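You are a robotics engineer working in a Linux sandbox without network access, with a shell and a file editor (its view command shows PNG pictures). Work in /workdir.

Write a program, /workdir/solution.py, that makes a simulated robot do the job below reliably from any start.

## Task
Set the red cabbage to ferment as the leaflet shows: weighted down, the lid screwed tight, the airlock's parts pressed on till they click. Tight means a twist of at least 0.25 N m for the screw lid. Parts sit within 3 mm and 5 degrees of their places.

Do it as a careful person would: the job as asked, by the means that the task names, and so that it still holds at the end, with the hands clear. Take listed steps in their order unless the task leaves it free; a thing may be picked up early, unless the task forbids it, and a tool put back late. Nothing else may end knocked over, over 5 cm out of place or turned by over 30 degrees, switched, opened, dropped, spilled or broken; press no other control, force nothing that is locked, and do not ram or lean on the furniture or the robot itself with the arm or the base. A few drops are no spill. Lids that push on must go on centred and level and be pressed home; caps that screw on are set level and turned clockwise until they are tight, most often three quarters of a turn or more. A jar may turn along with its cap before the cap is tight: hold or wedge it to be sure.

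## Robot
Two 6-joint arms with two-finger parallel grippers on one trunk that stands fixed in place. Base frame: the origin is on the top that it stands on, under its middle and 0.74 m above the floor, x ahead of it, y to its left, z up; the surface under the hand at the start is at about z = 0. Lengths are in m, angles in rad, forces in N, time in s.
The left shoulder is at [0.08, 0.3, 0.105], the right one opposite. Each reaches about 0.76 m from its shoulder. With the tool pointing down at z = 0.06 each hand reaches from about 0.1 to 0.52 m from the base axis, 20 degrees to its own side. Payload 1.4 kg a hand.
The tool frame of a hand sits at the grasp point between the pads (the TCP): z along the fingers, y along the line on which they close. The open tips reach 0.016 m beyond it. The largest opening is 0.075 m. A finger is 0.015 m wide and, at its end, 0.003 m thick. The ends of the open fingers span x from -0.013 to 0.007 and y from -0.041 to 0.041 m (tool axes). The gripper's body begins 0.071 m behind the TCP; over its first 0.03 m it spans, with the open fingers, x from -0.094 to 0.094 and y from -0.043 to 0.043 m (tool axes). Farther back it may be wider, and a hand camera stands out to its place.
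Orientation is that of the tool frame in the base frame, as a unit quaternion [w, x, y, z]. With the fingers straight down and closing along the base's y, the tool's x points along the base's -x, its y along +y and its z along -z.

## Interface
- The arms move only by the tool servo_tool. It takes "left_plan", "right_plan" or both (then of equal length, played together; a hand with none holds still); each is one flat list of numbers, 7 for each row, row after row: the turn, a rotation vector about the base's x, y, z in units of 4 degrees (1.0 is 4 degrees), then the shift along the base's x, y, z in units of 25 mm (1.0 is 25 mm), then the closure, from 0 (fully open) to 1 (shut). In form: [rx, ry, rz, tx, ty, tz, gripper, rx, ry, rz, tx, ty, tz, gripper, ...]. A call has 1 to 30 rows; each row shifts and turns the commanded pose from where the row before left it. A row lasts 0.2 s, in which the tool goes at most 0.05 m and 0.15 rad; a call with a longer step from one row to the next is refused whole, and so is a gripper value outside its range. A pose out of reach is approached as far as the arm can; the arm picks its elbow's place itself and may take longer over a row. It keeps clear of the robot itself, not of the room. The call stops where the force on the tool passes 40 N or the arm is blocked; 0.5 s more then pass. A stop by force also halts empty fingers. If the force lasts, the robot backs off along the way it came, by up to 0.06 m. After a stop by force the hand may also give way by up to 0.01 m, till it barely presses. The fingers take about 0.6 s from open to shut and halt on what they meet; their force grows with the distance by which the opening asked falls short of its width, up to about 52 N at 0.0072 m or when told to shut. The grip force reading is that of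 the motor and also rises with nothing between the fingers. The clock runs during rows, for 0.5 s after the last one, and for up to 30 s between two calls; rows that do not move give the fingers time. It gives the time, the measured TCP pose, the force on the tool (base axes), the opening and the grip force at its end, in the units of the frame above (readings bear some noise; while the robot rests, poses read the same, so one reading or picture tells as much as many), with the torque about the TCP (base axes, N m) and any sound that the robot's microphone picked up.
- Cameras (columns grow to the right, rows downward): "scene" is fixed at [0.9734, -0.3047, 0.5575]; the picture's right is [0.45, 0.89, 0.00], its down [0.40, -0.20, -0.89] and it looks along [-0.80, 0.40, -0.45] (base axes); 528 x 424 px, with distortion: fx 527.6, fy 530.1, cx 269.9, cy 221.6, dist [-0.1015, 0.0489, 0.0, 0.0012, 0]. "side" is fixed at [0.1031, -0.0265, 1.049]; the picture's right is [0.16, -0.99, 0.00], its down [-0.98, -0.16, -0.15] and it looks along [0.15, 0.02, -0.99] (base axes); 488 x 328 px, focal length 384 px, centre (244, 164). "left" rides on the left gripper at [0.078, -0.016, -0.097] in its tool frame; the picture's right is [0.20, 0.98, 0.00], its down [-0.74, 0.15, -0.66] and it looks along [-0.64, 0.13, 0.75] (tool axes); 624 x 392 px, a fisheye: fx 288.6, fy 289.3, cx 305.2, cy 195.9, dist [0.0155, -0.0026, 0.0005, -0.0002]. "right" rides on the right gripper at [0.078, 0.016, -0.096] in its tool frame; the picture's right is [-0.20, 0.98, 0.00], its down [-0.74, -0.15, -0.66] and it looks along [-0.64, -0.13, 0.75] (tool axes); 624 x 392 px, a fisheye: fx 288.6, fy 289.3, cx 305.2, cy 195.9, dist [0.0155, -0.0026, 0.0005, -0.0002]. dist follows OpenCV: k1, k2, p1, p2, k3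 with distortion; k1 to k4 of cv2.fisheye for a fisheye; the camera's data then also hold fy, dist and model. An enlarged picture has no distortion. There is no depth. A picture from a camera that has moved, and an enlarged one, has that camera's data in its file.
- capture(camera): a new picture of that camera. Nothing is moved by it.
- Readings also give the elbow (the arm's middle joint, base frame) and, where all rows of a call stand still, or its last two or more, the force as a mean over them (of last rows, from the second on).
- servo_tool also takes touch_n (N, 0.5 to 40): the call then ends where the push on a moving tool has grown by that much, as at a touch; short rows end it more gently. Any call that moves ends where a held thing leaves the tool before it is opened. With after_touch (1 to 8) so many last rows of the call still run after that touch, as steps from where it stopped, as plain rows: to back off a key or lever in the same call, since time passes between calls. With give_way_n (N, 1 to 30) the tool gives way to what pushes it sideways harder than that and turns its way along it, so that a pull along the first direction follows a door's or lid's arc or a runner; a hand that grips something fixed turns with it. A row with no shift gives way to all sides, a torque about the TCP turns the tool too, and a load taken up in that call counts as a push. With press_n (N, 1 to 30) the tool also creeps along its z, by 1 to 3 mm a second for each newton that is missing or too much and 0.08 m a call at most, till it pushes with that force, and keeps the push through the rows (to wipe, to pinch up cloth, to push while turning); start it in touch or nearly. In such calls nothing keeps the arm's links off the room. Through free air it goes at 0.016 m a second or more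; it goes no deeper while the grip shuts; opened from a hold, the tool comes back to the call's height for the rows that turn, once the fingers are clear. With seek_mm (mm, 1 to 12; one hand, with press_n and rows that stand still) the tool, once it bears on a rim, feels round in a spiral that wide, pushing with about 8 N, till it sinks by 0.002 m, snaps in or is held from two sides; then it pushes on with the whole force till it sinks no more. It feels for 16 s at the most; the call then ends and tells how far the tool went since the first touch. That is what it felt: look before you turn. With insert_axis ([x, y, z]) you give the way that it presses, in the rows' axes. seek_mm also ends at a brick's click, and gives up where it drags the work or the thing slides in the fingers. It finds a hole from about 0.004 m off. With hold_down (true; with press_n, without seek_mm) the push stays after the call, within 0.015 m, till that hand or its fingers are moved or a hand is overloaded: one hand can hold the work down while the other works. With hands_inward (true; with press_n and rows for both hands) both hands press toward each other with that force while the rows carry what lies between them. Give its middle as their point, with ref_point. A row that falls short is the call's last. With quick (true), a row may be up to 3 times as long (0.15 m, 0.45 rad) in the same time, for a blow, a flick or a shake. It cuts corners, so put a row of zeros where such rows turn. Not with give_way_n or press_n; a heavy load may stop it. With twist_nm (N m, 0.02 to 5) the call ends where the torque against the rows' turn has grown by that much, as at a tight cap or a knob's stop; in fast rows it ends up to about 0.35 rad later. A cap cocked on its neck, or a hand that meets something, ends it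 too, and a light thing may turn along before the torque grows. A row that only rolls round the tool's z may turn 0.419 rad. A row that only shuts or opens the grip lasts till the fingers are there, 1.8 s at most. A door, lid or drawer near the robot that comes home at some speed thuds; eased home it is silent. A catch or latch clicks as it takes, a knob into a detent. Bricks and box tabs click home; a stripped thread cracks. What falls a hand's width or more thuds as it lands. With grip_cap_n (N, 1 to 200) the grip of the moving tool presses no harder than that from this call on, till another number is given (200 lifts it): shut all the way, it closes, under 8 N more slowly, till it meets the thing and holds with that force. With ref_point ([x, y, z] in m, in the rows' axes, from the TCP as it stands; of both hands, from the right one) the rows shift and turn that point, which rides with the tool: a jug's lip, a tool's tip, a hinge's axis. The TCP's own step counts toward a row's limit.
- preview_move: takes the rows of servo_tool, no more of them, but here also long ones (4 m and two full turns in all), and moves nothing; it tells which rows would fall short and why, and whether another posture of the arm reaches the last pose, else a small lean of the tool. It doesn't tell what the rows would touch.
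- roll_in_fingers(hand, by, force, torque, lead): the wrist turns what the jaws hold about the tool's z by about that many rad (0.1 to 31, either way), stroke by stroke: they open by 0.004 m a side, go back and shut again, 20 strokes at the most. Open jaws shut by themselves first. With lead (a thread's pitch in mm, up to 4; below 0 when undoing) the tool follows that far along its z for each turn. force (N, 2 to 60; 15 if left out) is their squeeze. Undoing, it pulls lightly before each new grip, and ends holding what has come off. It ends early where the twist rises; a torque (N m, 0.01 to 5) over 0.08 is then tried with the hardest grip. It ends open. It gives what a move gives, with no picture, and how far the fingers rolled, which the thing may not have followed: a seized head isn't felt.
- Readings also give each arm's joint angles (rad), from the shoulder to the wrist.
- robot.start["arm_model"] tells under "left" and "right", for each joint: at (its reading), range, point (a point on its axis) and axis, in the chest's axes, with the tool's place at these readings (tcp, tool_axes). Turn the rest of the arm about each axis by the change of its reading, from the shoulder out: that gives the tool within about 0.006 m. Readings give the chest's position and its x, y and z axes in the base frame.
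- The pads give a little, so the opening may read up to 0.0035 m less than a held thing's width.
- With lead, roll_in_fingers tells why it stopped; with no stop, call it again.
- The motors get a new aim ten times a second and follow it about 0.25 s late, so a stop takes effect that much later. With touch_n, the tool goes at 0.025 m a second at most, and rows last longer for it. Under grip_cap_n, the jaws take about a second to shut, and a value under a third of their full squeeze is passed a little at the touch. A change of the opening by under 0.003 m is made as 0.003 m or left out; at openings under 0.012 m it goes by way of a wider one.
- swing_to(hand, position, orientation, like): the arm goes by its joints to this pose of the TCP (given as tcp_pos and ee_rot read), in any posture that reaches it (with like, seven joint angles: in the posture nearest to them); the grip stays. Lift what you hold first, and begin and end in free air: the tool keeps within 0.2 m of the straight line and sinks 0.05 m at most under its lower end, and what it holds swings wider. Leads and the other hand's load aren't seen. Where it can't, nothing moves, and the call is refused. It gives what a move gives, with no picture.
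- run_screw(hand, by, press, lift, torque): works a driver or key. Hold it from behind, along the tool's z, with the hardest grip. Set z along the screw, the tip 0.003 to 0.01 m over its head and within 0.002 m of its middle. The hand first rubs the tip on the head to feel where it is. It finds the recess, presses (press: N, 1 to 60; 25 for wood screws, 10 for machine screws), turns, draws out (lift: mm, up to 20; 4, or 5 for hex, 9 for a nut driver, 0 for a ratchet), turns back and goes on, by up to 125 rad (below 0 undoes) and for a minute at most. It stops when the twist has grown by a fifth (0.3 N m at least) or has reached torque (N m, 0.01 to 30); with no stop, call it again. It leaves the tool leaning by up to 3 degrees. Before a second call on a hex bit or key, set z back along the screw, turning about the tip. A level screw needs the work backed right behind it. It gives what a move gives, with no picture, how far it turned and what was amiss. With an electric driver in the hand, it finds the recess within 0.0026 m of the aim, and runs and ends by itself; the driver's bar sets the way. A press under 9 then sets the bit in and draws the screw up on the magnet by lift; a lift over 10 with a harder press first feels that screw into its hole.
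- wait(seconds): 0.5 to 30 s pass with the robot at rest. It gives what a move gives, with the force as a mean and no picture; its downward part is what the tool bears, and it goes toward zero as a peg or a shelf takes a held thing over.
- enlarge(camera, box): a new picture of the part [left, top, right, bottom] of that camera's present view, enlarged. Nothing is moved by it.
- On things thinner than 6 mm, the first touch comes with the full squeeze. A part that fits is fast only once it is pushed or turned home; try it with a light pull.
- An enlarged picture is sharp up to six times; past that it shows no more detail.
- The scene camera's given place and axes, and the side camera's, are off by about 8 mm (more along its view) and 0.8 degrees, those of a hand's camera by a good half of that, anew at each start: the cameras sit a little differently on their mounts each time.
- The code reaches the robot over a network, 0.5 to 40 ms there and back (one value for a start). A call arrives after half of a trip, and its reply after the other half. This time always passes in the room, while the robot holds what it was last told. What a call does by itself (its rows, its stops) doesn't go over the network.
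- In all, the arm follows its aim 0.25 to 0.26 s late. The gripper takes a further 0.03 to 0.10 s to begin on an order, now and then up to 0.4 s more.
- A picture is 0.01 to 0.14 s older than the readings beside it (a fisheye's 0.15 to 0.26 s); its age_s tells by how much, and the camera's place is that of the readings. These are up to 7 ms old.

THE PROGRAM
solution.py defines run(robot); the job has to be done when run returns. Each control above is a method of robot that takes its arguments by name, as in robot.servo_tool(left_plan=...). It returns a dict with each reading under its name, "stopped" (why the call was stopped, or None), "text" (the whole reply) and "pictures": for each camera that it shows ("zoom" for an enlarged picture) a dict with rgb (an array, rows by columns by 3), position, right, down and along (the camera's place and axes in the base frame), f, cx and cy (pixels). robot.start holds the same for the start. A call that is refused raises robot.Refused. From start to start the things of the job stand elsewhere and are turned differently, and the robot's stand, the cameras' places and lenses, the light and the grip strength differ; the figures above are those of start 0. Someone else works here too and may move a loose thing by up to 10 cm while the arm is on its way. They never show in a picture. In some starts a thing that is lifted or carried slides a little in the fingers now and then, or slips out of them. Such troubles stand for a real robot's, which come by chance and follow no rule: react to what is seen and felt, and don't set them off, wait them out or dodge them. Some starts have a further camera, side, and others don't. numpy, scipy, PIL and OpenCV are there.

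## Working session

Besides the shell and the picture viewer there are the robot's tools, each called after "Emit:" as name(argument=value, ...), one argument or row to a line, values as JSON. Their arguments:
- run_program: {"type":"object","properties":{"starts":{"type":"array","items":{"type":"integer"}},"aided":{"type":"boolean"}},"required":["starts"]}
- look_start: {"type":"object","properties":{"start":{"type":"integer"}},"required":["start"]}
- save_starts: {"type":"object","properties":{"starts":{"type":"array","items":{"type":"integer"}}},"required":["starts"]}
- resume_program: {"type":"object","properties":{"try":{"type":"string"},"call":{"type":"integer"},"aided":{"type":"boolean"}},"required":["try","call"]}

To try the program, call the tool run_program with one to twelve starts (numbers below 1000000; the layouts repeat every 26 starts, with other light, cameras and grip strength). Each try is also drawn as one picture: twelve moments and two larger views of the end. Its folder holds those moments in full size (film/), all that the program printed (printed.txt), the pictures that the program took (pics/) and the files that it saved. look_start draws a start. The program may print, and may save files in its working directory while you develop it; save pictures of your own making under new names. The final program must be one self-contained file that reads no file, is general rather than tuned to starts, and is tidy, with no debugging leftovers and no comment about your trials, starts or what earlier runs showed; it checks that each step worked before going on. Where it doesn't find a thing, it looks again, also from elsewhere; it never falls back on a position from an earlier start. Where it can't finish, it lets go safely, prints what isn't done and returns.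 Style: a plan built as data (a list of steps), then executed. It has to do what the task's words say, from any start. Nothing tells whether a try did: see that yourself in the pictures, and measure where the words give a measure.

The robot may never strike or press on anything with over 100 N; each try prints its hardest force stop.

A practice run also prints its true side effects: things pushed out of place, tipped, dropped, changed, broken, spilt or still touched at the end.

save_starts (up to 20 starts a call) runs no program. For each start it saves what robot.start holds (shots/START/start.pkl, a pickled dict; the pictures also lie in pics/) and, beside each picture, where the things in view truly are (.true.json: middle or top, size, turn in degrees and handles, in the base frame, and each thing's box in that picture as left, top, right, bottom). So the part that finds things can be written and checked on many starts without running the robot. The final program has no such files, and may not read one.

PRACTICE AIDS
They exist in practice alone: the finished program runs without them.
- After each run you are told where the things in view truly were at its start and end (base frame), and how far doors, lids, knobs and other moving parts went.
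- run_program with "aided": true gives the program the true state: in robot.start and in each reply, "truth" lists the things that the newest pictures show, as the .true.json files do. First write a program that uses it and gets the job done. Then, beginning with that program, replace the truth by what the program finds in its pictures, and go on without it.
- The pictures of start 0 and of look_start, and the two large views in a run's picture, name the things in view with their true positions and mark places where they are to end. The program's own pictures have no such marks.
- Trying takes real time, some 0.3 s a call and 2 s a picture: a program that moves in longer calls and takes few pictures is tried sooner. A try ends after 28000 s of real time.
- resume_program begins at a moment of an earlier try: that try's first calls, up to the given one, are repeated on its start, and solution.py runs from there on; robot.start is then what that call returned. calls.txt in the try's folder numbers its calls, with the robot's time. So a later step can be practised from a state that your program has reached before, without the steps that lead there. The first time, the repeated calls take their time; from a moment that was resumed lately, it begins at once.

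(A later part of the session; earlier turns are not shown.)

```bash
cd /workdir && wc -l src/*.py && cat build.sh && cat src/a_head.py src/c_arm.py
```

```text
  187 src/a_head.py
  268 src/b_vision.py
  184 src/c_arm.py
  272 src/d_world.py
  137 src/e_pilot.py
  111 src/f_lookout.py
  305 src/g_job.py
 1464 total
#!/bin/bash
# usage: build.sh [extra files]  (dev build);  build.sh final
cd /workdir
if [ "$1" = final ]; then cat src/*.py > solution.py; else cat src/*.py dev/tail.py "$@" > solution.py; fi
python3 -c "import ast;ast.parse(open('/workdir/solution.py').read())"
"""Assembles the fermenting jar in the leaflet's order.

Every part is a solid of revolution, so it is found by fitting its outline to the edges in a hand
camera's picture. The same fits feed one Kalman filter that also learns how far the arms and their
cameras lie from where they are read. One hand works while the other one watches from the side.
"""
from dataclasses import dataclass

import cv2
import numpy as np
from scipy.spatial import ConvexHull
from scipy.spatial.transform import Rotation

MM = 0.001
DEG = np.pi / 180
UP = np.array([0.0, 0.0, 1.0])
BOARD_TOP = 12 * MM
BLOCK_TOP = 40 * MM
FULL_OPENING = 75 * MM
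STROKE = 75 * DEG   # how far the lid is turned with one grip
PADS = np.array([1.5, 0, 8.5]) * MM   # where the fingers hold a part, in the tool's frame


# ---------------------------------------------------------------- the parts and the plan

@dataclass(frozen=True)
class Kind:
    """A part's shape as (radius, height) polylines, and how it is held. Lengths are in mm."""
    solid: tuple
    clear: tuple = ()        # polylines that hide nothing: glass and printed lines
    hue: tuple = ()          # range of its hue in degrees, if it has a strong colour
    plain: float = 1         # how well its outline shows
    rest: float = 0          # height of its foot over the board while it waits
    grip_width: float = 0
    grip_height: float = 0   # of the pads over its foot
    grip_side: float = 0     # of the grasp from its axis
    grip_force: float = 20


KINDS = {
    "jar": Kind(
        solid=((0, 1.4), (52.2, 1.4), (52.2, 13.1), (46.8, 13.1), (46.8, 113), (0, 113)),
        clear=(((50, 13.1), (50, 159.4), (46, 159.4)),), hue=(285, 350), plain=0.6),
    "plate": Kind(
        solid=((0, 0), (43, 0), (44.5, 1.4), (44.5, 4.6), (4.9, 4.6), (4.9, 39.7), (3, 42.7),
               (0, 42.7)),
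        grip_width=10, grip_height=27, grip_force=30),
    "weight": Kind(
        solid=((5.9, 2), (7.9, 0), (23.9, 0), (25.9, 1.8), (25.9, 12.6), (23.9, 14.6), (7.9, 14.6),
               (5.9, 12.6), (5.9, 2)),
        grip_width=52, grip_height=9, grip_force=30),
    "gasket": Kind(
        solid=((40.4, 0), (43.3, 0), (45.5, 3), (45.5, 7.3), (49.5, 7.3), (49.5, 9.6), (40.4, 9.6),
               (40.4, 0)),
        hue=(185, 230), grip_width=9, grip_height=10.5, grip_side=45, grip_force=15),
    "lid": Kind(
        solid=((0, 0), (55.25, 0), (55.25, 18.5), (54.25, 19.6), (18.55, 19.6), (18.55, 42.7),
               (16.9, 43.8), (10.5, 43.8), (8.9, 42.2), (8.9, 20)),
        grip_width=36, grip_height=35, grip_force=45),
    "ring": Kind(
        solid=((19.9, 1.1), (21, 0), (27.9, 0), (27.9, 9.5), (19.9, 9.5), (19.9, 1.1)),
        hue=(75, 165), grip_width=56, grip_height=8, grip_force=15),
    "bung": Kind(
        solid=((0, 0), (7.3, 0), (8.4, 1.5), (8.4, 14), (13, 14), (13, 24.9), (12, 26), (6.5, 26),
               (4.5, 23.9), (4.5, 14)),
        hue=(2, 22), rest=14, grip_width=26, grip_height=23, grip_force=30),
    "cup": Kind(
        solid=((0, 0), (3, 0), (4.4, 2), (4.4, 21), (5.5, 24.2), (5.5, 63.3), (4, 65.1), (0, 65.1)),
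        clear=(((17, 21.2), (17, 24.2), (17, 45), (17, 46.1), (17, 72.2), (16.1, 73), (14.7, 72.6),
                (14.7, 24.2)),),
        rest=7, grip_width=34, grip_height=45, grip_force=25),
    "float": Kind(
        solid=((0, 0), (10.5, 0), (10.5, 29.7), (0, 31)),
        hue=(38, 65), grip_width=21, grip_height=25, grip_force=12),
    "cap": Kind(
        solid=((0, 0), (20.4, 0), (20.4, 10.8), (19.5, 11.8), (0, 11.8)),
        hue=(-15, 12), grip_width=41, grip_height=9, grip_force=28),
}


@dataclass(frozen=True)
class Step:
    """One picture of the leaflet. Heights are those of the part's foot over the base's, in mm."""
    part: str
    base: str
    action: str
    mouth: float   # where the part first meets the base
    seat: float    # where it is home
    fall: float = 0   # how far it slides on by itself where the fingers cannot follow
    ease: float = 6   # how far each finger opens to let go


PLAN = [
    Step("plate", "jar", "lay", mouth=160, seat=113.2),
    Step("weight 1", "plate", "lay", mouth=42.7, seat=4.8, fall=6, ease=3),
    Step("weight 2", "plate", "lay", mouth=42.7, seat=19.7, fall=1, ease=4),
    Step("gasket", "jar", "lay", mouth=160, seat=152.7, fall=4.5),
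    Step("lid", "jar", "screw", mouth=162.3, seat=147.2, fall=5),
    Step("ring", "lid", "lay", mouth=43.8, seat=19.7),
    Step("bung", "lid", "press", mouth=43.8, seat=29.8, fall=3),
    Step("cup", "bung", "press", mouth=26, seat=5, fall=3),
    Step("float", "cup", "lay", mouth=73, seat=37, fall=19),
    Step("cap", "cup", "press", mouth=73, seat=64, fall=3),
]


class Setback(Exception):
    """Something did not work; the step may be tried again."""


# ---------------------------------------------------------------- geometry

def rot(vector):
    return cv2.Rodrigues(np.asarray(vector, float))[0]


def rotvec(matrix):
    return Rotation.from_matrix(matrix).as_rotvec()


def unit(v):
    return v / (np.linalg.norm(v, axis=-1, keepdims=True) + 1e-12)


def angle_between(a, b):
    return float(np.arccos(np.clip(a @ b, -1, 1)))


def turn_onto(a, b):
    """The smallest rotation that takes the direction a to the direction b."""
    return rot(unit(np.cross(a, b)) * angle_between(a, b))


def attitude(heading, tilt):
    """Tool axes with the fingers raised from straight down by tilt, toward heading."""
    return rot([0, 0, heading]) @ rot([0, -tilt, 0]) @ np.diag([-1.0, 1.0, -1.0])


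def spread(across, up, tilt=0.0, spin=0.0):
    """Covariance of a twist (shift, turn) from standard deviations."""
    return np.diag([across, across, up, tilt, tilt, spin]) ** 2


def transfer(lever, axes=np.eye(3)):
    """Takes a twist given in these axes to the base's axes and to a pivot that lies lever away."""
    matrix = np.kron(np.eye(2), axes)
    matrix[:3, 3:] = np.cross(axes.T, lever).T
    return matrix


class Pose:
    def __init__(self, p=(0, 0, 0), R=np.eye(3)):
        self.p, self.R = np.array(p, float), R

    def __matmul__(self, other):
        return Pose(self.p + self.R @ other.p, self.R @ other.R)

    def __add__(self, shift):
        return Pose(self.p + shift, self.R)

    @property
    def axis(self):
        return self.R[:, 2]

    def inverse(self):
        return Pose(-self.p @ self.R, self.R.T)

    def outer(self, points):
        return self.p + np.asarray(points) @ self.R.T

    def inner(self, points):
        return (points - self.p) @ self.R

    def moved(self, twist, pivot=None):
        pivot = self.p if pivot is None else pivot
        turn = rot(twist[3:])
        return Pose(pivot + twist[:3] + turn @ (self.p - pivot), turn @ self.R)

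    def twist_to(self, other):
        return np.r_[other.p - self.p, rotvec(other.R @ self.R.T)]


def camera_pose(picture):
    axes = np.c_[picture["right"], picture["down"], picture["along"]]
    return Pose(picture["position"], Rotation.from_matrix(axes).as_matrix())


# ---------------------------------------------------------------- an arm as its motors tell it

class Arm:
    JOINTS = [0, 1, 3, 4, 5, 6]
    LIMIT_MARGIN = 0.05
    ROWS_PER_CALL = 30
    STIFFNESS = np.array([350, 350, 350, 13, 13, 10])   # N m per rad
    GIVE = 0.35 * MM   # per N, of the links and the pads
    FINGER = MM * np.array([(5, 1, 10, 3), (-3, 1, 9, 3), (4, 2, -2, 4), (-12, 2, -2, 4),
                            (4, 3, -15, 5), (-22, 3, -15, 5)]
                           + [(x, 7, -32, 8) for x in (2, -17, -35)]
                           + [(x, 12, -55, 14) for x in (-2, -28, -54, -80)])
    HAND = MM * np.array([(x, y, -78, 20) for x in (-15, -45, -75) for y in (-30, 30)]
                         + [(-44, 0, -110, 35), (-44, 0, -160, 40)])

    def __init__(self, robot, name):
        self.robot, self.name = robot, name
        model, chest = robot.start["arm_model"][name], np.array(robot.start["chest position"])
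        self.home = np.array(model["at"])[self.JOINTS]
        self.low, self.high = np.array(model["range"])[self.JOINTS].T
        self.points = np.array(model["point"])[self.JOINTS] + chest
        self.axes = unit(np.array(model["axis"])[self.JOINTS])
        tool_axes = Rotation.from_matrix(np.array(model["tool_axes"]).T).as_matrix()
        self.tool = Pose(chest + model["tcp"], tool_axes)
        self.foot = self.points[0] * [1, 1, 0]
        self.side = np.sign(self.foot[1])
        self.closure = 0.0
        self.heard = ""
        self.note(robot.start)
        self.lens = robot.start["pictures"][name]
        self.mount = self.reading.inverse() @ camera_pose(self.lens)

    def note(self, reply):
        turn = Rotation.from_quat(np.roll(reply[self.name + "_ee_rot"], -1))
        self.reading = Pose(reply[self.name + "_tcp_pos"], turn.as_matrix())
        self.joints = np.array(reply[self.name + "_joint angles"])[self.JOINTS]
        self.opening = reply[self.name + "_width"]
        self.heard += str(reply.get("heard", ""))

    def has_heard_click(self):
        return "snap" in self.heard or "click" in self.heard

    def heading(self, point):
        return np.arctan2(point[1] - self.foot[1], point[0] - self.foot[0])

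    def links(self, joints):
        """The frame at each joint, then the tool's."""
        frames, carried = [], Pose()
        for point, axis, change in zip(self.points, self.axes, joints - self.home):
            frames.append(Pose(carried.outer(point), carried.R))
            turn = rot(axis * change)
            carried = carried @ Pose(point - turn @ point, turn)
        return frames + [carried @ self.tool]

    def jacobian(self, links):
        axes = np.array([link.R @ axis for link, axis in zip(links, self.axes)])
        levers = links[-1].p - np.array([link.p for link in links[:-1]])
        return np.c_[np.cross(axes, levers), axes].T

    def solve(self, pose):
        """Joint angles for a pose, and how far they stay from their limits (below 0: no reach)."""
        joints = self.home.copy()
        joints[0] = self.heading(pose.p) * self.axes[0, 2]
        for _ in range(25):
            links = self.links(joints)
            miss, J = links[-1].twist_to(pose), self.jacobian(links)
            if np.abs(miss).max() < 1e-5:
                room = np.minimum(joints - self.low, self.high - joints)
                return joints, room.min() - self.LIMIT_MARGIN
            change = np.linalg.solve(J.T @ J + 1e-6 * np.eye(6), J.T @ miss)
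            joints = joints + change * min(1, 0.5 / np.abs(change).max())
        return joints, -1.0

    def within_limits(self, joints):
        return np.clip(joints, self.low + self.LIMIT_MARGIN, self.high - self.LIMIT_MARGIN)

    def ascent(self, joints, height):
        """Postures that raise the tool straight up, as far as the joints allow."""
        postures = [joints]
        while len(postures) < 20:
            links = self.links(postures[-1])
            rise, J = min(height - links[-1].p[2], 25 * MM), self.jacobian(links)
            if rise < 2 * MM:
                break
            change = np.linalg.solve(J.T @ J + 3e-4 * np.eye(6), J[2] * rise)
            postures.append(self.within_limits(postures[-1] + change))
        return postures

    def error_modes(self, joints):
        """The tool's twist for one standard deviation of each way in which an arm is off."""
        links = self.links(joints)
        J, tool = self.jacobian(links), links[-1]
        masses = [(1, 1.4, (links[1].p + links[2].p) / 2), (2, 1.0, (links[2].p + links[3].p) / 2),
                  (3, 0.45, links[4].p), (5, 1.0, tool.outer([-0.044, 0, -0.11]))]
        load = [sum(9.8 * mass * np.cross(UP, place - links[j].p) @ J[3:, j]
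                    for last, mass, place in masses if last >= j) for j in range(6)]
        modes = [J * [0.015, 0.015, 0.015, 0.04, 0.04, 0.04],
                 J * load * [0, 0.002, 0.002, 0.008, 0.015, 0.01]]
        for link, shift in zip(links, (3, 1, 1, 1, 1, 1, 6)):
            modes.append(transfer(tool.p - link.p, link.R) * ([shift * MM] * 3 + [0.003] * 3))
        return np.hstack(modes)

    def spheres(self, tool, opening):
        """The fingers, and the rest of the hand, as spheres (x, y, z, radius)."""
        finger = self.FINGER + [0, opening / 2, 0, 0]
        camera = self.mount.outer([0, 0, -14 * MM])
        stalk = [(*(camera + [-0.04, 0, -0.008]), 0.014), (*camera, 0.019),
                 (*(self.mount.p - 0.023 * UP), 0.025)]
        groups = [np.vstack([finger, finger * [1, -1, 1, 1]]), np.vstack([self.HAND, stalk])]
        return [np.c_[tool.outer(group[:, :3]), group[:, 3]] for group in groups]

    def bearing_down(self, pose, force):
        """What to ask of the soft joints so that the tool, held at pose, pushes straight down."""
        joints = self.solve(pose + -force * self.GIVE * UP)[0]
        J = transfer(pose.R @ PADS) @ self.jacobian(self.links(joints))
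        return self.links(self.within_limits(joints - force * J[2] / self.STIFFNESS))[-1]

    def rows(self, poses, start, pace):
        """Rows that lead through poses (as the motors read them), none longer than pace."""
        rows = []
        for last, pose in zip([start, *poses], poses):
            shift, turn = np.split(last.twist_to(pose), 2)
            count = int(max(np.linalg.norm(shift), 0.3 * np.linalg.norm(turn)) / pace) + 1
            rows += [[*turn / (4 * DEG * count), *shift / (25 * MM * count), self.closure]] * count
        return rows

    def plan(self, rows):
        return {self.name + "_plan": np.ravel(rows).astype(float).tolist()}

    def reaches(self, pose):
        """Whether the robot itself, which keeps clear of its own body, would go there."""
        postures = np.linspace(self.joints, self.solve(pose)[0], 4)[1:]
        rows = self.rows([self.links(joints)[-1] for joints in postures], self.reading, np.inf)
        return "fall short" not in self.robot.preview_move(**self.plan(rows))["text"]

    def play(self, poses, rest=0, pace=38 * MM, start=None, **options):
        """Runs through poses. Start is the pose last asked for, where that is not the present one."""
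        rows = self.rows(poses, start or self.reading, pace) + [[0] * 6 + [self.closure]] * rest
        for first in range(0, len(rows), self.ROWS_PER_CALL):
            plan = self.plan(rows[first:first + self.ROWS_PER_CALL])
            reply = self.robot.servo_tool(**plan, **options)
            self.note(reply)
            if "twist_nm" in options and "torque" in (reply["stopped"] or ""):
                break
            if reply["stopped"] or "out of reach" in reply["text"]:
                raise Setback(reply["stopped"] or f"the {self.name} hand cannot reach")
        return reply

    def nudge(self, shift, lever):
        """Shifts a point of the tool a little. The wrist is left out, as it sticks."""
        J = self.jacobian(self.links(self.joints))[:, :3]
        change = np.linalg.solve((transfer(lever) @ J)[:3], shift)
        self.play([self.reading.moved(J @ change)])

    def aim_opening(self, opening):
        """The fingers go there along with the next move."""
        self.closure = float(np.clip(1 - opening / FULL_OPENING, 0, 1))

    def open(self, opening):
        self.aim_opening(opening)
        self.play([], rest=1)

    def grip(self, force):
        self.aim_opening(0)
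        self.play([], rest=2, grip_cap_n=force)

    def photograph(self, rays):
        """An enlarged picture of the directions given in the camera's frame."""
        lens = self.lens
        aside = np.hypot(rays[:, :1], rays[:, 1:2]) + 1e-9
        off_axis = np.arctan2(aside, rays[:, 2:])
        if lens.get("model") != "fisheye":
            off_axis = np.tan(np.minimum(off_axis, 1.3))
        pixels = [lens["cx"], lens["cy"]] + lens["f"] * off_axis * rays[:, :2] / aside
        size = np.array(lens["rgb"].shape[1::-1])
        low, high = np.clip([pixels.min(axis=0), pixels.max(axis=0)], 0, size)
        half = np.clip((high - low) / 2, 50, 175)
        middle = np.clip((low + high) / 2, half, size - half)
        box = [int(v) for v in np.r_[middle - half, middle + half]]
        picture = self.robot.enlarge(camera=self.name, box=box)["pictures"]["zoom"]
        self.reading = camera_pose(picture) @ self.mount.inverse()
        return View(picture)
```

```bash
cd /workdir && cat src/e_pilot.py src/f_lookout.py
```

```text
# ---------------------------------------------------------------- moving among the things

class Pilot:
    """Takes the tools to true poses, clear of all that is known."""
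    ROOM = 25 * MM   # a gap that is wide enough not to matter
    # Off the board other things may stand: direction (x, y), distance from the jar, and height.
    OUTSKIRTS = [(1, 0, 0.16, 0.06), (1, 0, 0.19, 0.13), (1, 0, 0.22, 0.27), (0, -1, 0.43, 0.12),
                 (0, 1, 0.52, 2.0)]

    def __init__(self, world):
        self.world = world

    def columns(self, but=()):
        """What stands in the way, as upright cylinders (x, y, radius, top)."""
        rows = [(0, 0, 2.0, BOARD_TOP), (0, 0, 0.06, 2.0)]
        rows += [(*arm.foot[:2], 0.052, 0.135) for arm in self.world.arms]
        rows += [(*place[:2], 33 * MM, BLOCK_TOP) for place in self.world.sockets.values()]
        for x, y, distance, top in self.OUTSKIRTS if self.world.middle else ():
            rows.append((*self.world.middle.p[:2] + (distance + 3) * np.array([x, y]), 3, top))
        for part in self.world.known():
            if not part.holder and part not in but:
                lean = np.hypot(*part.pose.axis[:2])
                for radius, height in part.shape.shoulders:
                    x, y, z = part.pose.outer(height * UP)
                    rows.append((x, y, radius, z + radius * lean))
        return np.array(rows)

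    def body(self, arm, joints, opening):
        """The arm as groups of spheres: fingers, hand, forearm and what it carries."""
        links = arm.links(joints)
        tool = links[-1].moved(self.world.error(arm, joints))
        groups = [*arm.spheres(tool, opening), beads(links[2].p, links[4].p, 0.045)]
        if part := self.world.load(arm):
            rims = surround(tool @ part.pose, part.shape.radius, 0, part.shape.height)
            groups.append(np.c_[rims, np.zeros(len(rims))])
        return groups, beads(links[1].p, links[2].p, 0.04)

    def gaps(self, arm, postures, opening, but=()):
        """For each posture, the gap between each group of spheres and each obstacle."""
        columns = self.columns(but)
        other = self.world.partner(arm)
        groups, upper_arm = self.body(other, other.joints, other.opening)
        partner = np.vstack([*groups, upper_arm])
        table = []
        for joints in postures:
            groups, upper_arm = self.body(arm, joints, opening)
            row = [sphere_gap(groups[1], upper_arm)]
            for spheres in groups:
                row += [*(column_gaps(spheres, columns) - spheres[:, 3:]).min(axis=0)]
                row += [] if other in but else [sphere_gap(spheres, partner)]
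            table.append(row)
        return np.array(table)

    def awkwardness(self, arm, tools, opening=FULL_OPENING, but=(), joint_room=0.2):
        """A cost for these tool poses: infinite where they are out of reach or would collide."""
        postures, rooms = zip(*(arm.solve(self.world.reading_for(arm, tool)) for tool in tools))
        if min(rooms) < 0:
            return np.inf
        gaps = self.gaps(arm, postures, opening, but).min(axis=0)
        if gaps.min() < -2 * MM:
            return np.inf
        return (np.maximum(0, 1 - np.r_[gaps / self.ROOM, min(rooms) / joint_room]) ** 2).sum()

    def obscurity(self, arm, tool, part):
        """The share of a part that other things hide from the camera of a hand in this pose."""
        rim = surround(part.pose, part.shape.radius, 0.7 * part.shape.height, part.shape.height)
        rays = np.linspace(rim, (tool @ arm.mount).p, 20)[1:]
        return (column_gaps(rays, self.columns([part])) < 0).any(axis=(0, 2)).mean()

    def route(self, arm, goal, opening):
        """Postures that lead to the goal, no higher over the things than is needed."""
        ends = [arm.within_limits(arm.solve(pose)[0]) for pose in (arm.reading, goal)]
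        needed = np.minimum(self.gaps(arm, ends, opening).min(axis=0) - MM, self.ROOM)
        routes = []
        for height in max(arm.reading.p[2], goal.p[2]) + np.arange(0, 0.34, 0.03):
            rise, fall = (arm.ascent(joints, min(height, 0.38)) for joints in ends)
            count = int(np.abs(fall[-1] - rise[-1]).max() / 0.07) + 2
            route = rise[:-1] + list(np.linspace(rise[-1], fall[-1], count)) + fall[-2::-1]
            routes.append(((self.gaps(arm, route, opening) - needed).min(), route))
            if routes[-1][0] >= 0:
                break
        spare, route = max(routes, key=lambda item: item[0])
        if spare < -0.7 * self.ROOM:
            raise Setback("no free way for the hand")
        return route

    def travel(self, arm, tool, opening=None):
        route = self.route(arm, self.world.reading_for(arm, tool), opening or arm.opening)
        if opening:
            arm.aim_opening(opening)
        arm.play([arm.links(joints)[-1] for joints in route[1:]], rest=2)
        if np.linalg.norm(arm.reading.p - arm.links(route[-1])[-1].p) > 30 * MM:
            raise Setback("the hand did not get there")

    def rise(self, arm, height):
        postures = arm.ascent(arm.solve(arm.reading)[0], arm.reading.p[2] + height)
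        arm.play([arm.links(joints)[-1] for joints in postures[1:]], pace=9 * MM, rest=1)

    def glide(self, arm, *tools, **options):
        return arm.play([self.world.reading_for(arm, tool) for tool in tools], **options)

    def settle(self, arm, tool, point=PADS, tolerance=0.7 * MM):
        """Works against the joints' friction until a point of the tool is where it should be."""
        for turn in range(6):
            now = self.world.tool(arm)
            place = now.outer(point)
            twist = np.r_[tool.outer(point) - place, now.twist_to(tool)[3:]]
            miss = np.linalg.norm(twist[:3] * [1, 1, 0.6])
            if miss > 4 * MM or np.linalg.norm(twist[3:]) > (1 + 0.3 * turn) * DEG:
                arm.play([arm.reading.moved(twist, place)], rest=1, pace=8 * MM)
            elif miss > tolerance:
                arm.nudge(twist[:3], place - now.p)
            else:
                return


def beads(a, b, radius):
    return np.c_[np.linspace(a, b, 7), np.full(7, radius)]


def column_gaps(points, columns):
    aside = np.linalg.norm(points[..., None, :2] - columns[:, :2], axis=-1) - columns[:, 2]
    above = points[..., 2:3] - columns[:, 3]
    return np.where((aside > 0) & (above > 0), np.hypot(aside, above), np.maximum(aside, above))


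def sphere_gap(some, others):
    between = np.linalg.norm(some[:, None, :3] - others[:, :3], axis=2)
    return (between - some[:, 3:] - others[:, 3]).min()


def cheapest(cost, middle, stride, count):
    """The least cost, and its angle, among angles around a preferred one."""
    turns = stride * np.arange(-count, count + 1)
    return min((cost(middle + turn) + 0.2 * turn ** 2, middle + turn) for turn in turns)


# ---------------------------------------------------------------- looking

class Lookout:
    """Decides which pictures to take, and from where."""
    # x, y toward the arm's own side, z, tilt and roll in degrees
    STATIONS = [(0.22, 0.26, 0.21, 20, 35), (0.22, 0.32, 0.20, 20, 100), (0.26, 0.13, 0.23, 18, 70),
                (0.27, 0.15, 0.23, 18, -100), (0.22, 0.32, 0.20, 20, -70), (0.36, 0.28, 0.20, 18, 20),
                (0.245, 0.45, 0.22, 22, 0)]
    WIDE = np.array([(-0.68, 0, 1), (0.68, 0, 1), (0, -0.8, 1), (0, 0.25, 1)])

    def __init__(self, world, pilot):
        self.world, self.pilot = world, pilot

    def close_up(self, arm, parts):
        points = [surround(self.world.pose(part), part.shape.radius + 16 * MM, -10 * MM,
                           part.shape.height + 10 * MM) for part in parts]
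        return self.world.photograph(arm, np.vstack(points))

    def track(self, arm, view, part):
        """Sees a part in a view, also if it has slid or been pushed a little."""
        if self.world.observe(arm, view, part):
            return True
        before = self.world.covariance.copy()
        self.world.strain(arm)
        self.world.unsettle(part, 4 if part.holder else 7)
        if self.world.observe(arm, view, part, World.CLEAR_SUPPORT):
            return True
        self.world.covariance = before
        return False

    def locate(self, arm, part):
        if not self.track(arm, self.close_up(arm, [part]), part):
            self.world.forget(part)
            raise Setback(f"the {part.name} is not where it was")

    def watch(self, arm, part, base):
        """Looks at a part and its base. Gives those that were seen."""
        view = self.close_up(arm, [part, base])
        order = [part, base] if part.holder is arm else [base, part]
        return {each for each in order if self.track(arm, view, each)}

    def watch_with_both(self, worker, part, base):
        onlooker = self.world.partner(worker)
        self.stand_by(onlooker)
        return self.watch(onlooker, part, base) | self.watch(worker, part, base)

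    def scan(self, arm):
        """Takes a wide picture, and looks in it for the parts that are missing."""
        world = self.world
        view = world.photograph(arm, world.camera(arm).outer(self.WIDE))
        world.observe_fingers(arm, view)
        for part in world.known():
            if world.in_plain_view(arm, view, part):
                world.observe(arm, view, part, 0.55)
        for part in sorted(world.missing(), key=lambda p: (not p.kind.hue, -p.shape.radius)):
            pose = world.discover(arm, view, part)
            if pose:
                world.put(part, pose, spread(8 * MM, 0.4 * MM))
                if world.observe(arm, self.close_up(arm, [part]), part, World.CLEAR_SUPPORT):
                    world.welcome(part)
                else:
                    part.pose = None

    def station(self, arm, number):
        x, y, z, tilt, roll = self.STATIONS[number]
        place = np.array([x, y * arm.side, z])
        roll = rot([0, 0, arm.side * roll * DEG])
        return Pose(place, attitude(arm.heading(place), tilt * DEG) @ roll)

    def stand_by(self, arm):
        """Takes the idle hand to where it sees the jar's top across the other hand's view."""
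        jar = self.world.parts["jar"].pose.p

        def post(heading):
            place = jar + [-0.19 * np.cos(heading), -0.19 * np.sin(heading), 0.23]
            outward = rot(10 * DEG * np.cross(unit(place - arm.foot - place[2] * UP), UP))
            return Pose(place, outward @ attitude(heading, 24 * DEG))

        def cost(heading):
            return self.pilot.awkwardness(arm, [post(heading)])

        tool = self.world.tool(arm)
        nearest = post(np.arctan2(jar[1] - tool.p[1], jar[0] - tool.p[0]))
        if np.linalg.norm(tool.twist_to(nearest) * np.repeat([1, 0.2], 3)) > 40 * MM:
            _, heading = cheapest(cost, arm.heading(jar) - arm.side * 10 * DEG, 10 * DEG, 5)
            self.pilot.travel(arm, post(heading), FULL_OPENING)

    def make_way(self, arm, part):
        """Takes the idle hand to where it does not hinder the other one in fetching a part."""
        if np.linalg.norm(part.pose.p - arm.foot) < 0.3:
            self.pilot.travel(arm, self.station(arm, -1))
        else:
            self.stand_by(arm)

    def search(self, first, needed):
        """Goes from station to station, beginning with this arm, while a needed part is missing."""
        if all(part.pose for part in needed):
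            return
        for number in range(len(self.STATIONS)):
            for arm in (first, self.world.partner(first)):
                if not self.world.missing():
                    return
                station = self.station(arm, number)
                if self.pilot.awkwardness(arm, [station]) < 3:
                    self.pilot.travel(arm, station, None if self.world.load(arm) else FULL_OPENING)
                    self.scan(arm)
        for part in needed:
            if not part.pose:
                raise Setback(f"the {part.name} is nowhere to be seen")
```

```bash
cd /workdir && cat src/g_job.py
```

```text
# ---------------------------------------------------------------- handling a part

def hold_of(kind, spin, tilt, side):
    """The tool's pose in the frame of a part that it holds."""
    axes = attitude(spin, tilt)
    pads = kind.grip_height * MM * UP + side * kind.grip_side * MM * axes[:, 1]
    return Pose(pads - axes @ PADS, axes)


@dataclass
class Grasp:
    arm: Arm
    taking: Pose    # the tool in the part's frame where the part waits
    putting: Pose   # the same where the part is to go


class Hands:
    """Takes parts and lets go of them."""

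    def __init__(self, world, pilot, lookout):
        self.world, self.pilot, self.lookout = world, pilot, lookout

    def grasps(self, arm, part, base, step, tilt):
        """Grasps at this tilt that suit both taking the part and putting it in, with their costs."""
        world, kind, opening = self.world, part.kind, part.opening()
        sweep = [-STROKE / 2, STROKE / 2] if step.action == "screw" else [0]
        for side in (-1, 1) if kind.grip_side else (0,):
            def putting(spin):
                tools = [hold_of(kind, spin + turn, tilt, side) + base.pose.outer(height * MM * UP)
                         for height in (step.mouth + 12, step.seat) for turn in sweep]
                return self.pilot.awkwardness(arm, tools, opening,
                                              [part, *world.arms, *world.assembly()],
                                              0.4 if step.action == "press" else 0.2)

            put_cost, heading = cheapest(putting, arm.heading(base.pose.p), 15 * DEG, 1)
            for turn in np.arange(-108, 109, 12) * DEG if put_cost < np.inf else ():
                hold = hold_of(kind, arm.heading(part.pose.p) + turn, tilt, side)
                tool = part.pose @ hold
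                cost = self.pilot.awkwardness(arm, [tool, tool + 35 * MM * UP], opening,
                                              [part, *world.arms])
                if cost < np.inf:
                    repeats = sum(np.linalg.norm(rotvec(tool.R @ R.T)) < 0.35 for R in part.tried)
                    cost += put_cost + 3 * tilt + 0.2 * turn ** 2 + 0.3 * repeats ** 2
                    cost += 3 * self.pilot.obscurity(arm, tool + 12 * MM * UP, part)
                    yield cost, Grasp(arm, hold, hold_of(kind, heading + sweep[-1], tilt, side))

    def choose_grasp(self, arm, part, base, step):
        options = []
        for tilt in np.arange(10, 61, 5) * DEG:
            options += self.grasps(arm, part, base, step, tilt)
            if len(options) > 45:
                break
        for _, grasp in sorted(options, key=lambda option: option[0]):
            nearest = part.pose @ grasp.taking + 4 * MM * unit(arm.foot - part.pose.p)
            if arm.reaches(self.world.reading_for(arm, nearest)):
                return grasp
        return None

    def take(self, arm, part, hold):
        """Comes down on a part, looking at it on the way, and grips it."""
        hover = part.shape.height - part.kind.grip_height * MM + 30 * MM
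        part.tried.append((part.pose @ hold).R)
        self.pilot.travel(arm, part.pose @ hold + hover * UP, part.opening())
        for heights in ((hover, 12 * MM), (12 * MM, MM)):
            expected = part.pose.p
            self.world.unsettle(part)
            self.lookout.locate(arm, part)
            if np.linalg.norm(part.pose.p - expected) > 12 * MM:
                raise Setback(f"the {part.name} has been moved")
            tools = [part.pose @ hold + height * UP for height in heights]
            self.pilot.glide(arm, *tools, pace=10 * MM, rest=1)
        self.seize(arm, part, hold)

    def seize(self, arm, part, hold):
        """Shuts the fingers on a part, which brings it midway between them."""
        self.pilot.settle(arm, part.pose @ hold, tolerance=MM)
        arm.grip(part.kind.grip_force)
        width = part.kind.grip_width
        if not 0.6 * width < arm.opening / MM < width + 5:   # rubber gives in the grip
            arm.open(max(part.opening(), arm.opening + 8 * MM))
            self.world.forget(part)
            raise Setback(f"the fingers missed the {part.name}")
        held = self.world.tool(arm).inverse() @ part.pose
        aside = held.outer(hold.outer(PADS))[1]
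        self.world.put(part, held + [0, -aside, 0], np.zeros((6, 6)), holder=arm)
        self.world.unsettle(part, 0.7)

    def let_go(self, part, pose, gap, base=None):
        """Opens the fingers; the part should come to rest in this pose."""
        part.holder.open(part.opening(gap))
        self.world.strain(part.holder)
        self.world.put(part, pose, World.DROP, base=base)

    def put_back(self, part):
        """Sets a part down where it was taken from."""
        arm, tool = part.holder, part.taken_from @ part.grasp.taking
        self.pilot.travel(arm, tool + 40 * MM * UP)
        self.pilot.glide(arm, tool + 2 * MM * UP, pace=6 * MM, rest=1)
        self.let_go(part, part.taken_from, 9)


# ---------------------------------------------------------------- the job

class Job:
    ATTEMPTS = 7
    LEAD = 4.2 * MM              # of the lid's thread
    TWIST = 0.4                  # N m, well over what counts as tight
    PUSHES = (12, 19, 26, 32)    # N, tried in turn on a push fit

    def __init__(self, robot):
        self.troubles = (Setback, robot.Refused)
        self.world = World([Arm(robot, "left"), Arm(robot, "right")])
        self.pilot = Pilot(self.world)
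        self.lookout = Lookout(self.world, self.pilot)
        self.hands = Hands(self.world, self.pilot, self.lookout)
        self.worker = self.world.arms[0]

    def fetch(self, part, base, step):
        """Picks the part up, with the nearer hand if that one can."""
        for arm in sorted(self.world.arms, key=lambda a: np.linalg.norm(a.foot - part.pose.p)):
            self.worker = arm
            self.lookout.make_way(self.world.partner(arm), part)
            part.grasp = self.hands.choose_grasp(arm, part, base, step)
            if part.grasp:
                self.hands.take(arm, part, part.grasp.taking)
                part.taken_from = self.world.pose(part)
                self.pilot.rise(arm, (40 if part.kind.rest else 15) * MM)
                return
        raise Setback(f"no hand reaches the {part.name}")

    def tool_for(self, part, base, height):
        """The tool's pose that holds the part upright at a height over the base's foot."""
        axes = part.grasp.putting.R
        axes = turn_onto(axes @ part.pose.axis, UP) @ axes
        return Pose(base.pose.outer(height * MM * UP) - axes @ part.pose.p, axes)

    def offer(self, part, base, step):
        """Brings the part right over its base."""
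        world, arm = self.world, part.holder
        self.pilot.travel(arm, self.tool_for(part, base, step.mouth + 22))
        for height, doubt in ((step.mouth + 9, 1), (step.mouth + 2.5, 0.4)):
            world.unsettle(base, doubt)
            world.unsettle(part, doubt)
            seen = self.lookout.watch_with_both(arm, part, base)
            if base not in seen:
                world.forget(base)
            if len(seen) < 2:
                raise Setback(f"the {part.name} is not seen over the {base.name}")
            self.pilot.settle(arm, self.tool_for(part, base, height), part.pose.p, 2 * doubt * MM)
        arm.heard = ""

    def placing(self, part, base):
        """A part's height over its base's foot and offset from its axis (mm), and its lean."""
        pose = self.world.pose(part)
        x, y, z = base.pose.inner(pose.p) / MM
        return z, np.hypot(x, y), angle_between(pose.axis, UP)

    def is_in(self, part, base, step):
        height, offset, lean = self.placing(part, base)
        highest = max(step.mouth - 2, step.seat + step.fall + 2.5)
        return step.seat - 8 < height < highest and offset < 5 and lean < 12 * DEG

    def lower(self, part, base, height):
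        way = self.placing(part, base)[0] - height
        if way > 0.5:
            tool = self.world.tool(part.holder) + -way * MM * UP
            self.pilot.glide(part.holder, tool, pace=4 * MM, rest=1)

    def glance(self, part, base):
        """Has both hands see how a part sits on its base."""
        if part.holder:
            self.world.strain(part.holder)
            self.world.unsettle(part)
        self.world.unsettle(base, 0.4)
        return self.lookout.watch_with_both(self.worker, part, base)

    def insert(self, part, base, step):
        """Lowers the part as far as it goes freely, making sure that it has cleared the rim."""
        lowest = step.seat + step.fall
        self.lower(part, base, max(step.mouth - 7, lowest))
        self.glance(part, base)
        if not self.is_in(part, base, step):
            raise Setback(f"the {part.name} is caught on the {base.name}")
        self.lower(part, base, lowest)

    def leave(self, part, base, height, gap):
        self.hands.let_go(part, Pose(base.pose.outer(height * MM * UP)), gap, base)

    def lay(self, part, base, step):
        """Leaves the part on its seat and takes the hand up clear of it."""
        world, arm = self.world, part.holder
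        self.leave(part, base, step.seat, step.ease)
        top = max(each.pose.p[2] + each.shape.height for each in world.assembly())
        self.pilot.rise(arm, top + 28 * MM - world.tool(arm).p[2])

    def press(self, part, base, step):
        """Pushes the part straight down, harder and harder, until it is heard to click."""
        arm = part.holder
        asked = arm.reading
        home = asked + (step.seat - self.placing(part, base)[0]) * MM * UP
        for force in self.PUSHES:
            if arm.has_heard_click():
                break
            start, asked = asked, arm.bearing_down(home, force)
            arm.play([asked], start=start, pace=8 * MM, rest=1)
            home.p[2] = min(home.p[2], arm.reading.p[2] + force * arm.GIVE)   # the pads may slide
        arm.play([home], start=asked, pace=15 * MM)
        if not arm.has_heard_click():
            raise Setback(f"the {part.name} has not clicked")
        self.lay(part, base, step)

    def swing(self, arm, pivot, angle, lead=0.0):
        """Poses, as the motors read them, that swing the tool about an upright axis."""
        tool, count = self.world.tool(arm), int(abs(angle) / (6.5 * DEG)) + 2
        screw = np.r_[lead / (2 * np.pi) * UP, UP]
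        return [self.world.reading_for(arm, tool.moved(turn * screw, pivot))
                for turn in np.linspace(0, angle, count)]

    def screw(self, part, base, step):
        """Turns the lid clockwise until it is tight. Bearing down on it keeps the jar still."""
        arm, world = part.holder, self.world
        for force in np.linspace(7, 20, 16):
            pivot = world.pose(part).outer(part.kind.grip_height * MM * UP)
            free = self.swing(arm, pivot, -STROKE, self.LEAD)
            loaded = [arm.bearing_down(pose, force) for pose in free]
            arm.play(loaded[:1], start=free[0], pace=15 * MM)
            if arm.play(loaded[1:], start=loaded[0], twist_nm=self.TWIST)["stopped"]:
                return self.lay(part, base, step)
            arm.play(free[-1:], start=loaded[-1], pace=20 * MM)
            self.leave(part, base, self.placing(part, base)[0], 9)
            self.glance(part, base)
            arm.play([each + 2 * MM * UP for each in self.swing(arm, part.pose.p, STROKE)], rest=1)
            self.lookout.watch(arm, part, base)
            self.hands.seize(arm, part, part.grasp.putting)
        raise Setback(f"the {part.name} does not get tight")

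    def is_seated(self, part, base, step):
        if part not in self.glance(part, base):
            self.world.loosen([part], 16 * World.DROP)
            if part not in self.glance(part, base):
                part.fitted = False
                self.world.forget(part)
                raise Setback(f"the {part.name} is not seen on the {base.name}")
        height, offset, lean = self.placing(part, base)
        proud = height + part.shape.radius / MM * np.sin(lean) - step.seat
        return proud < max(3.5, 0.6 * step.fall) and offset < 5

    def recover(self, part, base, step):
        """After a setback, lets go of a part that is in its base, and notices one that slipped."""
        part.holder.play([], rest=2)
        slipped = part.holder.opening < 3 * MM
        over = base.pose and self.placing(part, base)[1] < 15
        if over and (slipped or self.is_in(part, base, step)):
            self.lay(part, base, step)
        elif slipped:
            self.world.forget(part)

    def carry_out(self, step):
        """Takes a step from whatever state it is in to its end."""
        part, base = self.world.parts[step.part], self.world.parts[step.base]
        if part.holder:
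            self.recover(part, base, step)
        self.lookout.search(self.worker, [part, base])
        if part.fitted:
            if self.is_seated(part, base, step) and step.action == "lay":
                return
            self.hands.take(self.worker, part, part.grasp.putting)
        elif not part.holder:
            self.fetch(part, base, step)
        if not self.is_in(part, base, step):
            self.offer(part, base, step)
        self.insert(part, base, step)
        getattr(self, step.action)(part, base, step)
        if not self.is_seated(part, base, step):
            raise Setback(f"the {part.name} sits askew on the {base.name}")

    def achieve(self, step):
        for _ in range(self.ATTEMPTS):
            try:
                self.carry_out(step)
                return True
            except self.troubles as trouble:
                print(f"Setback with the {step.part}: {trouble}")
        return False

    def retire(self, arm):
        """Sets down what the hand still holds and takes it clear."""
        try:
            if part := self.world.load(arm):
                self.hands.put_back(part)
            self.pilot.travel(arm, self.lookout.station(arm, 0))
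        except self.troubles as trouble:
            print(f"The {arm.name} hand could not withdraw: {trouble}")

    def work(self, plan):
        left = list(plan)
        while left and self.achieve(left[0]):
            left.pop(0)
        for arm in (self.worker, self.world.partner(self.worker)):
            self.retire(arm)
        print("Not done: " + ", ".join(step.part for step in left) if left else "Done.")


def run(robot):
    Job(robot).work(PLAN)
```

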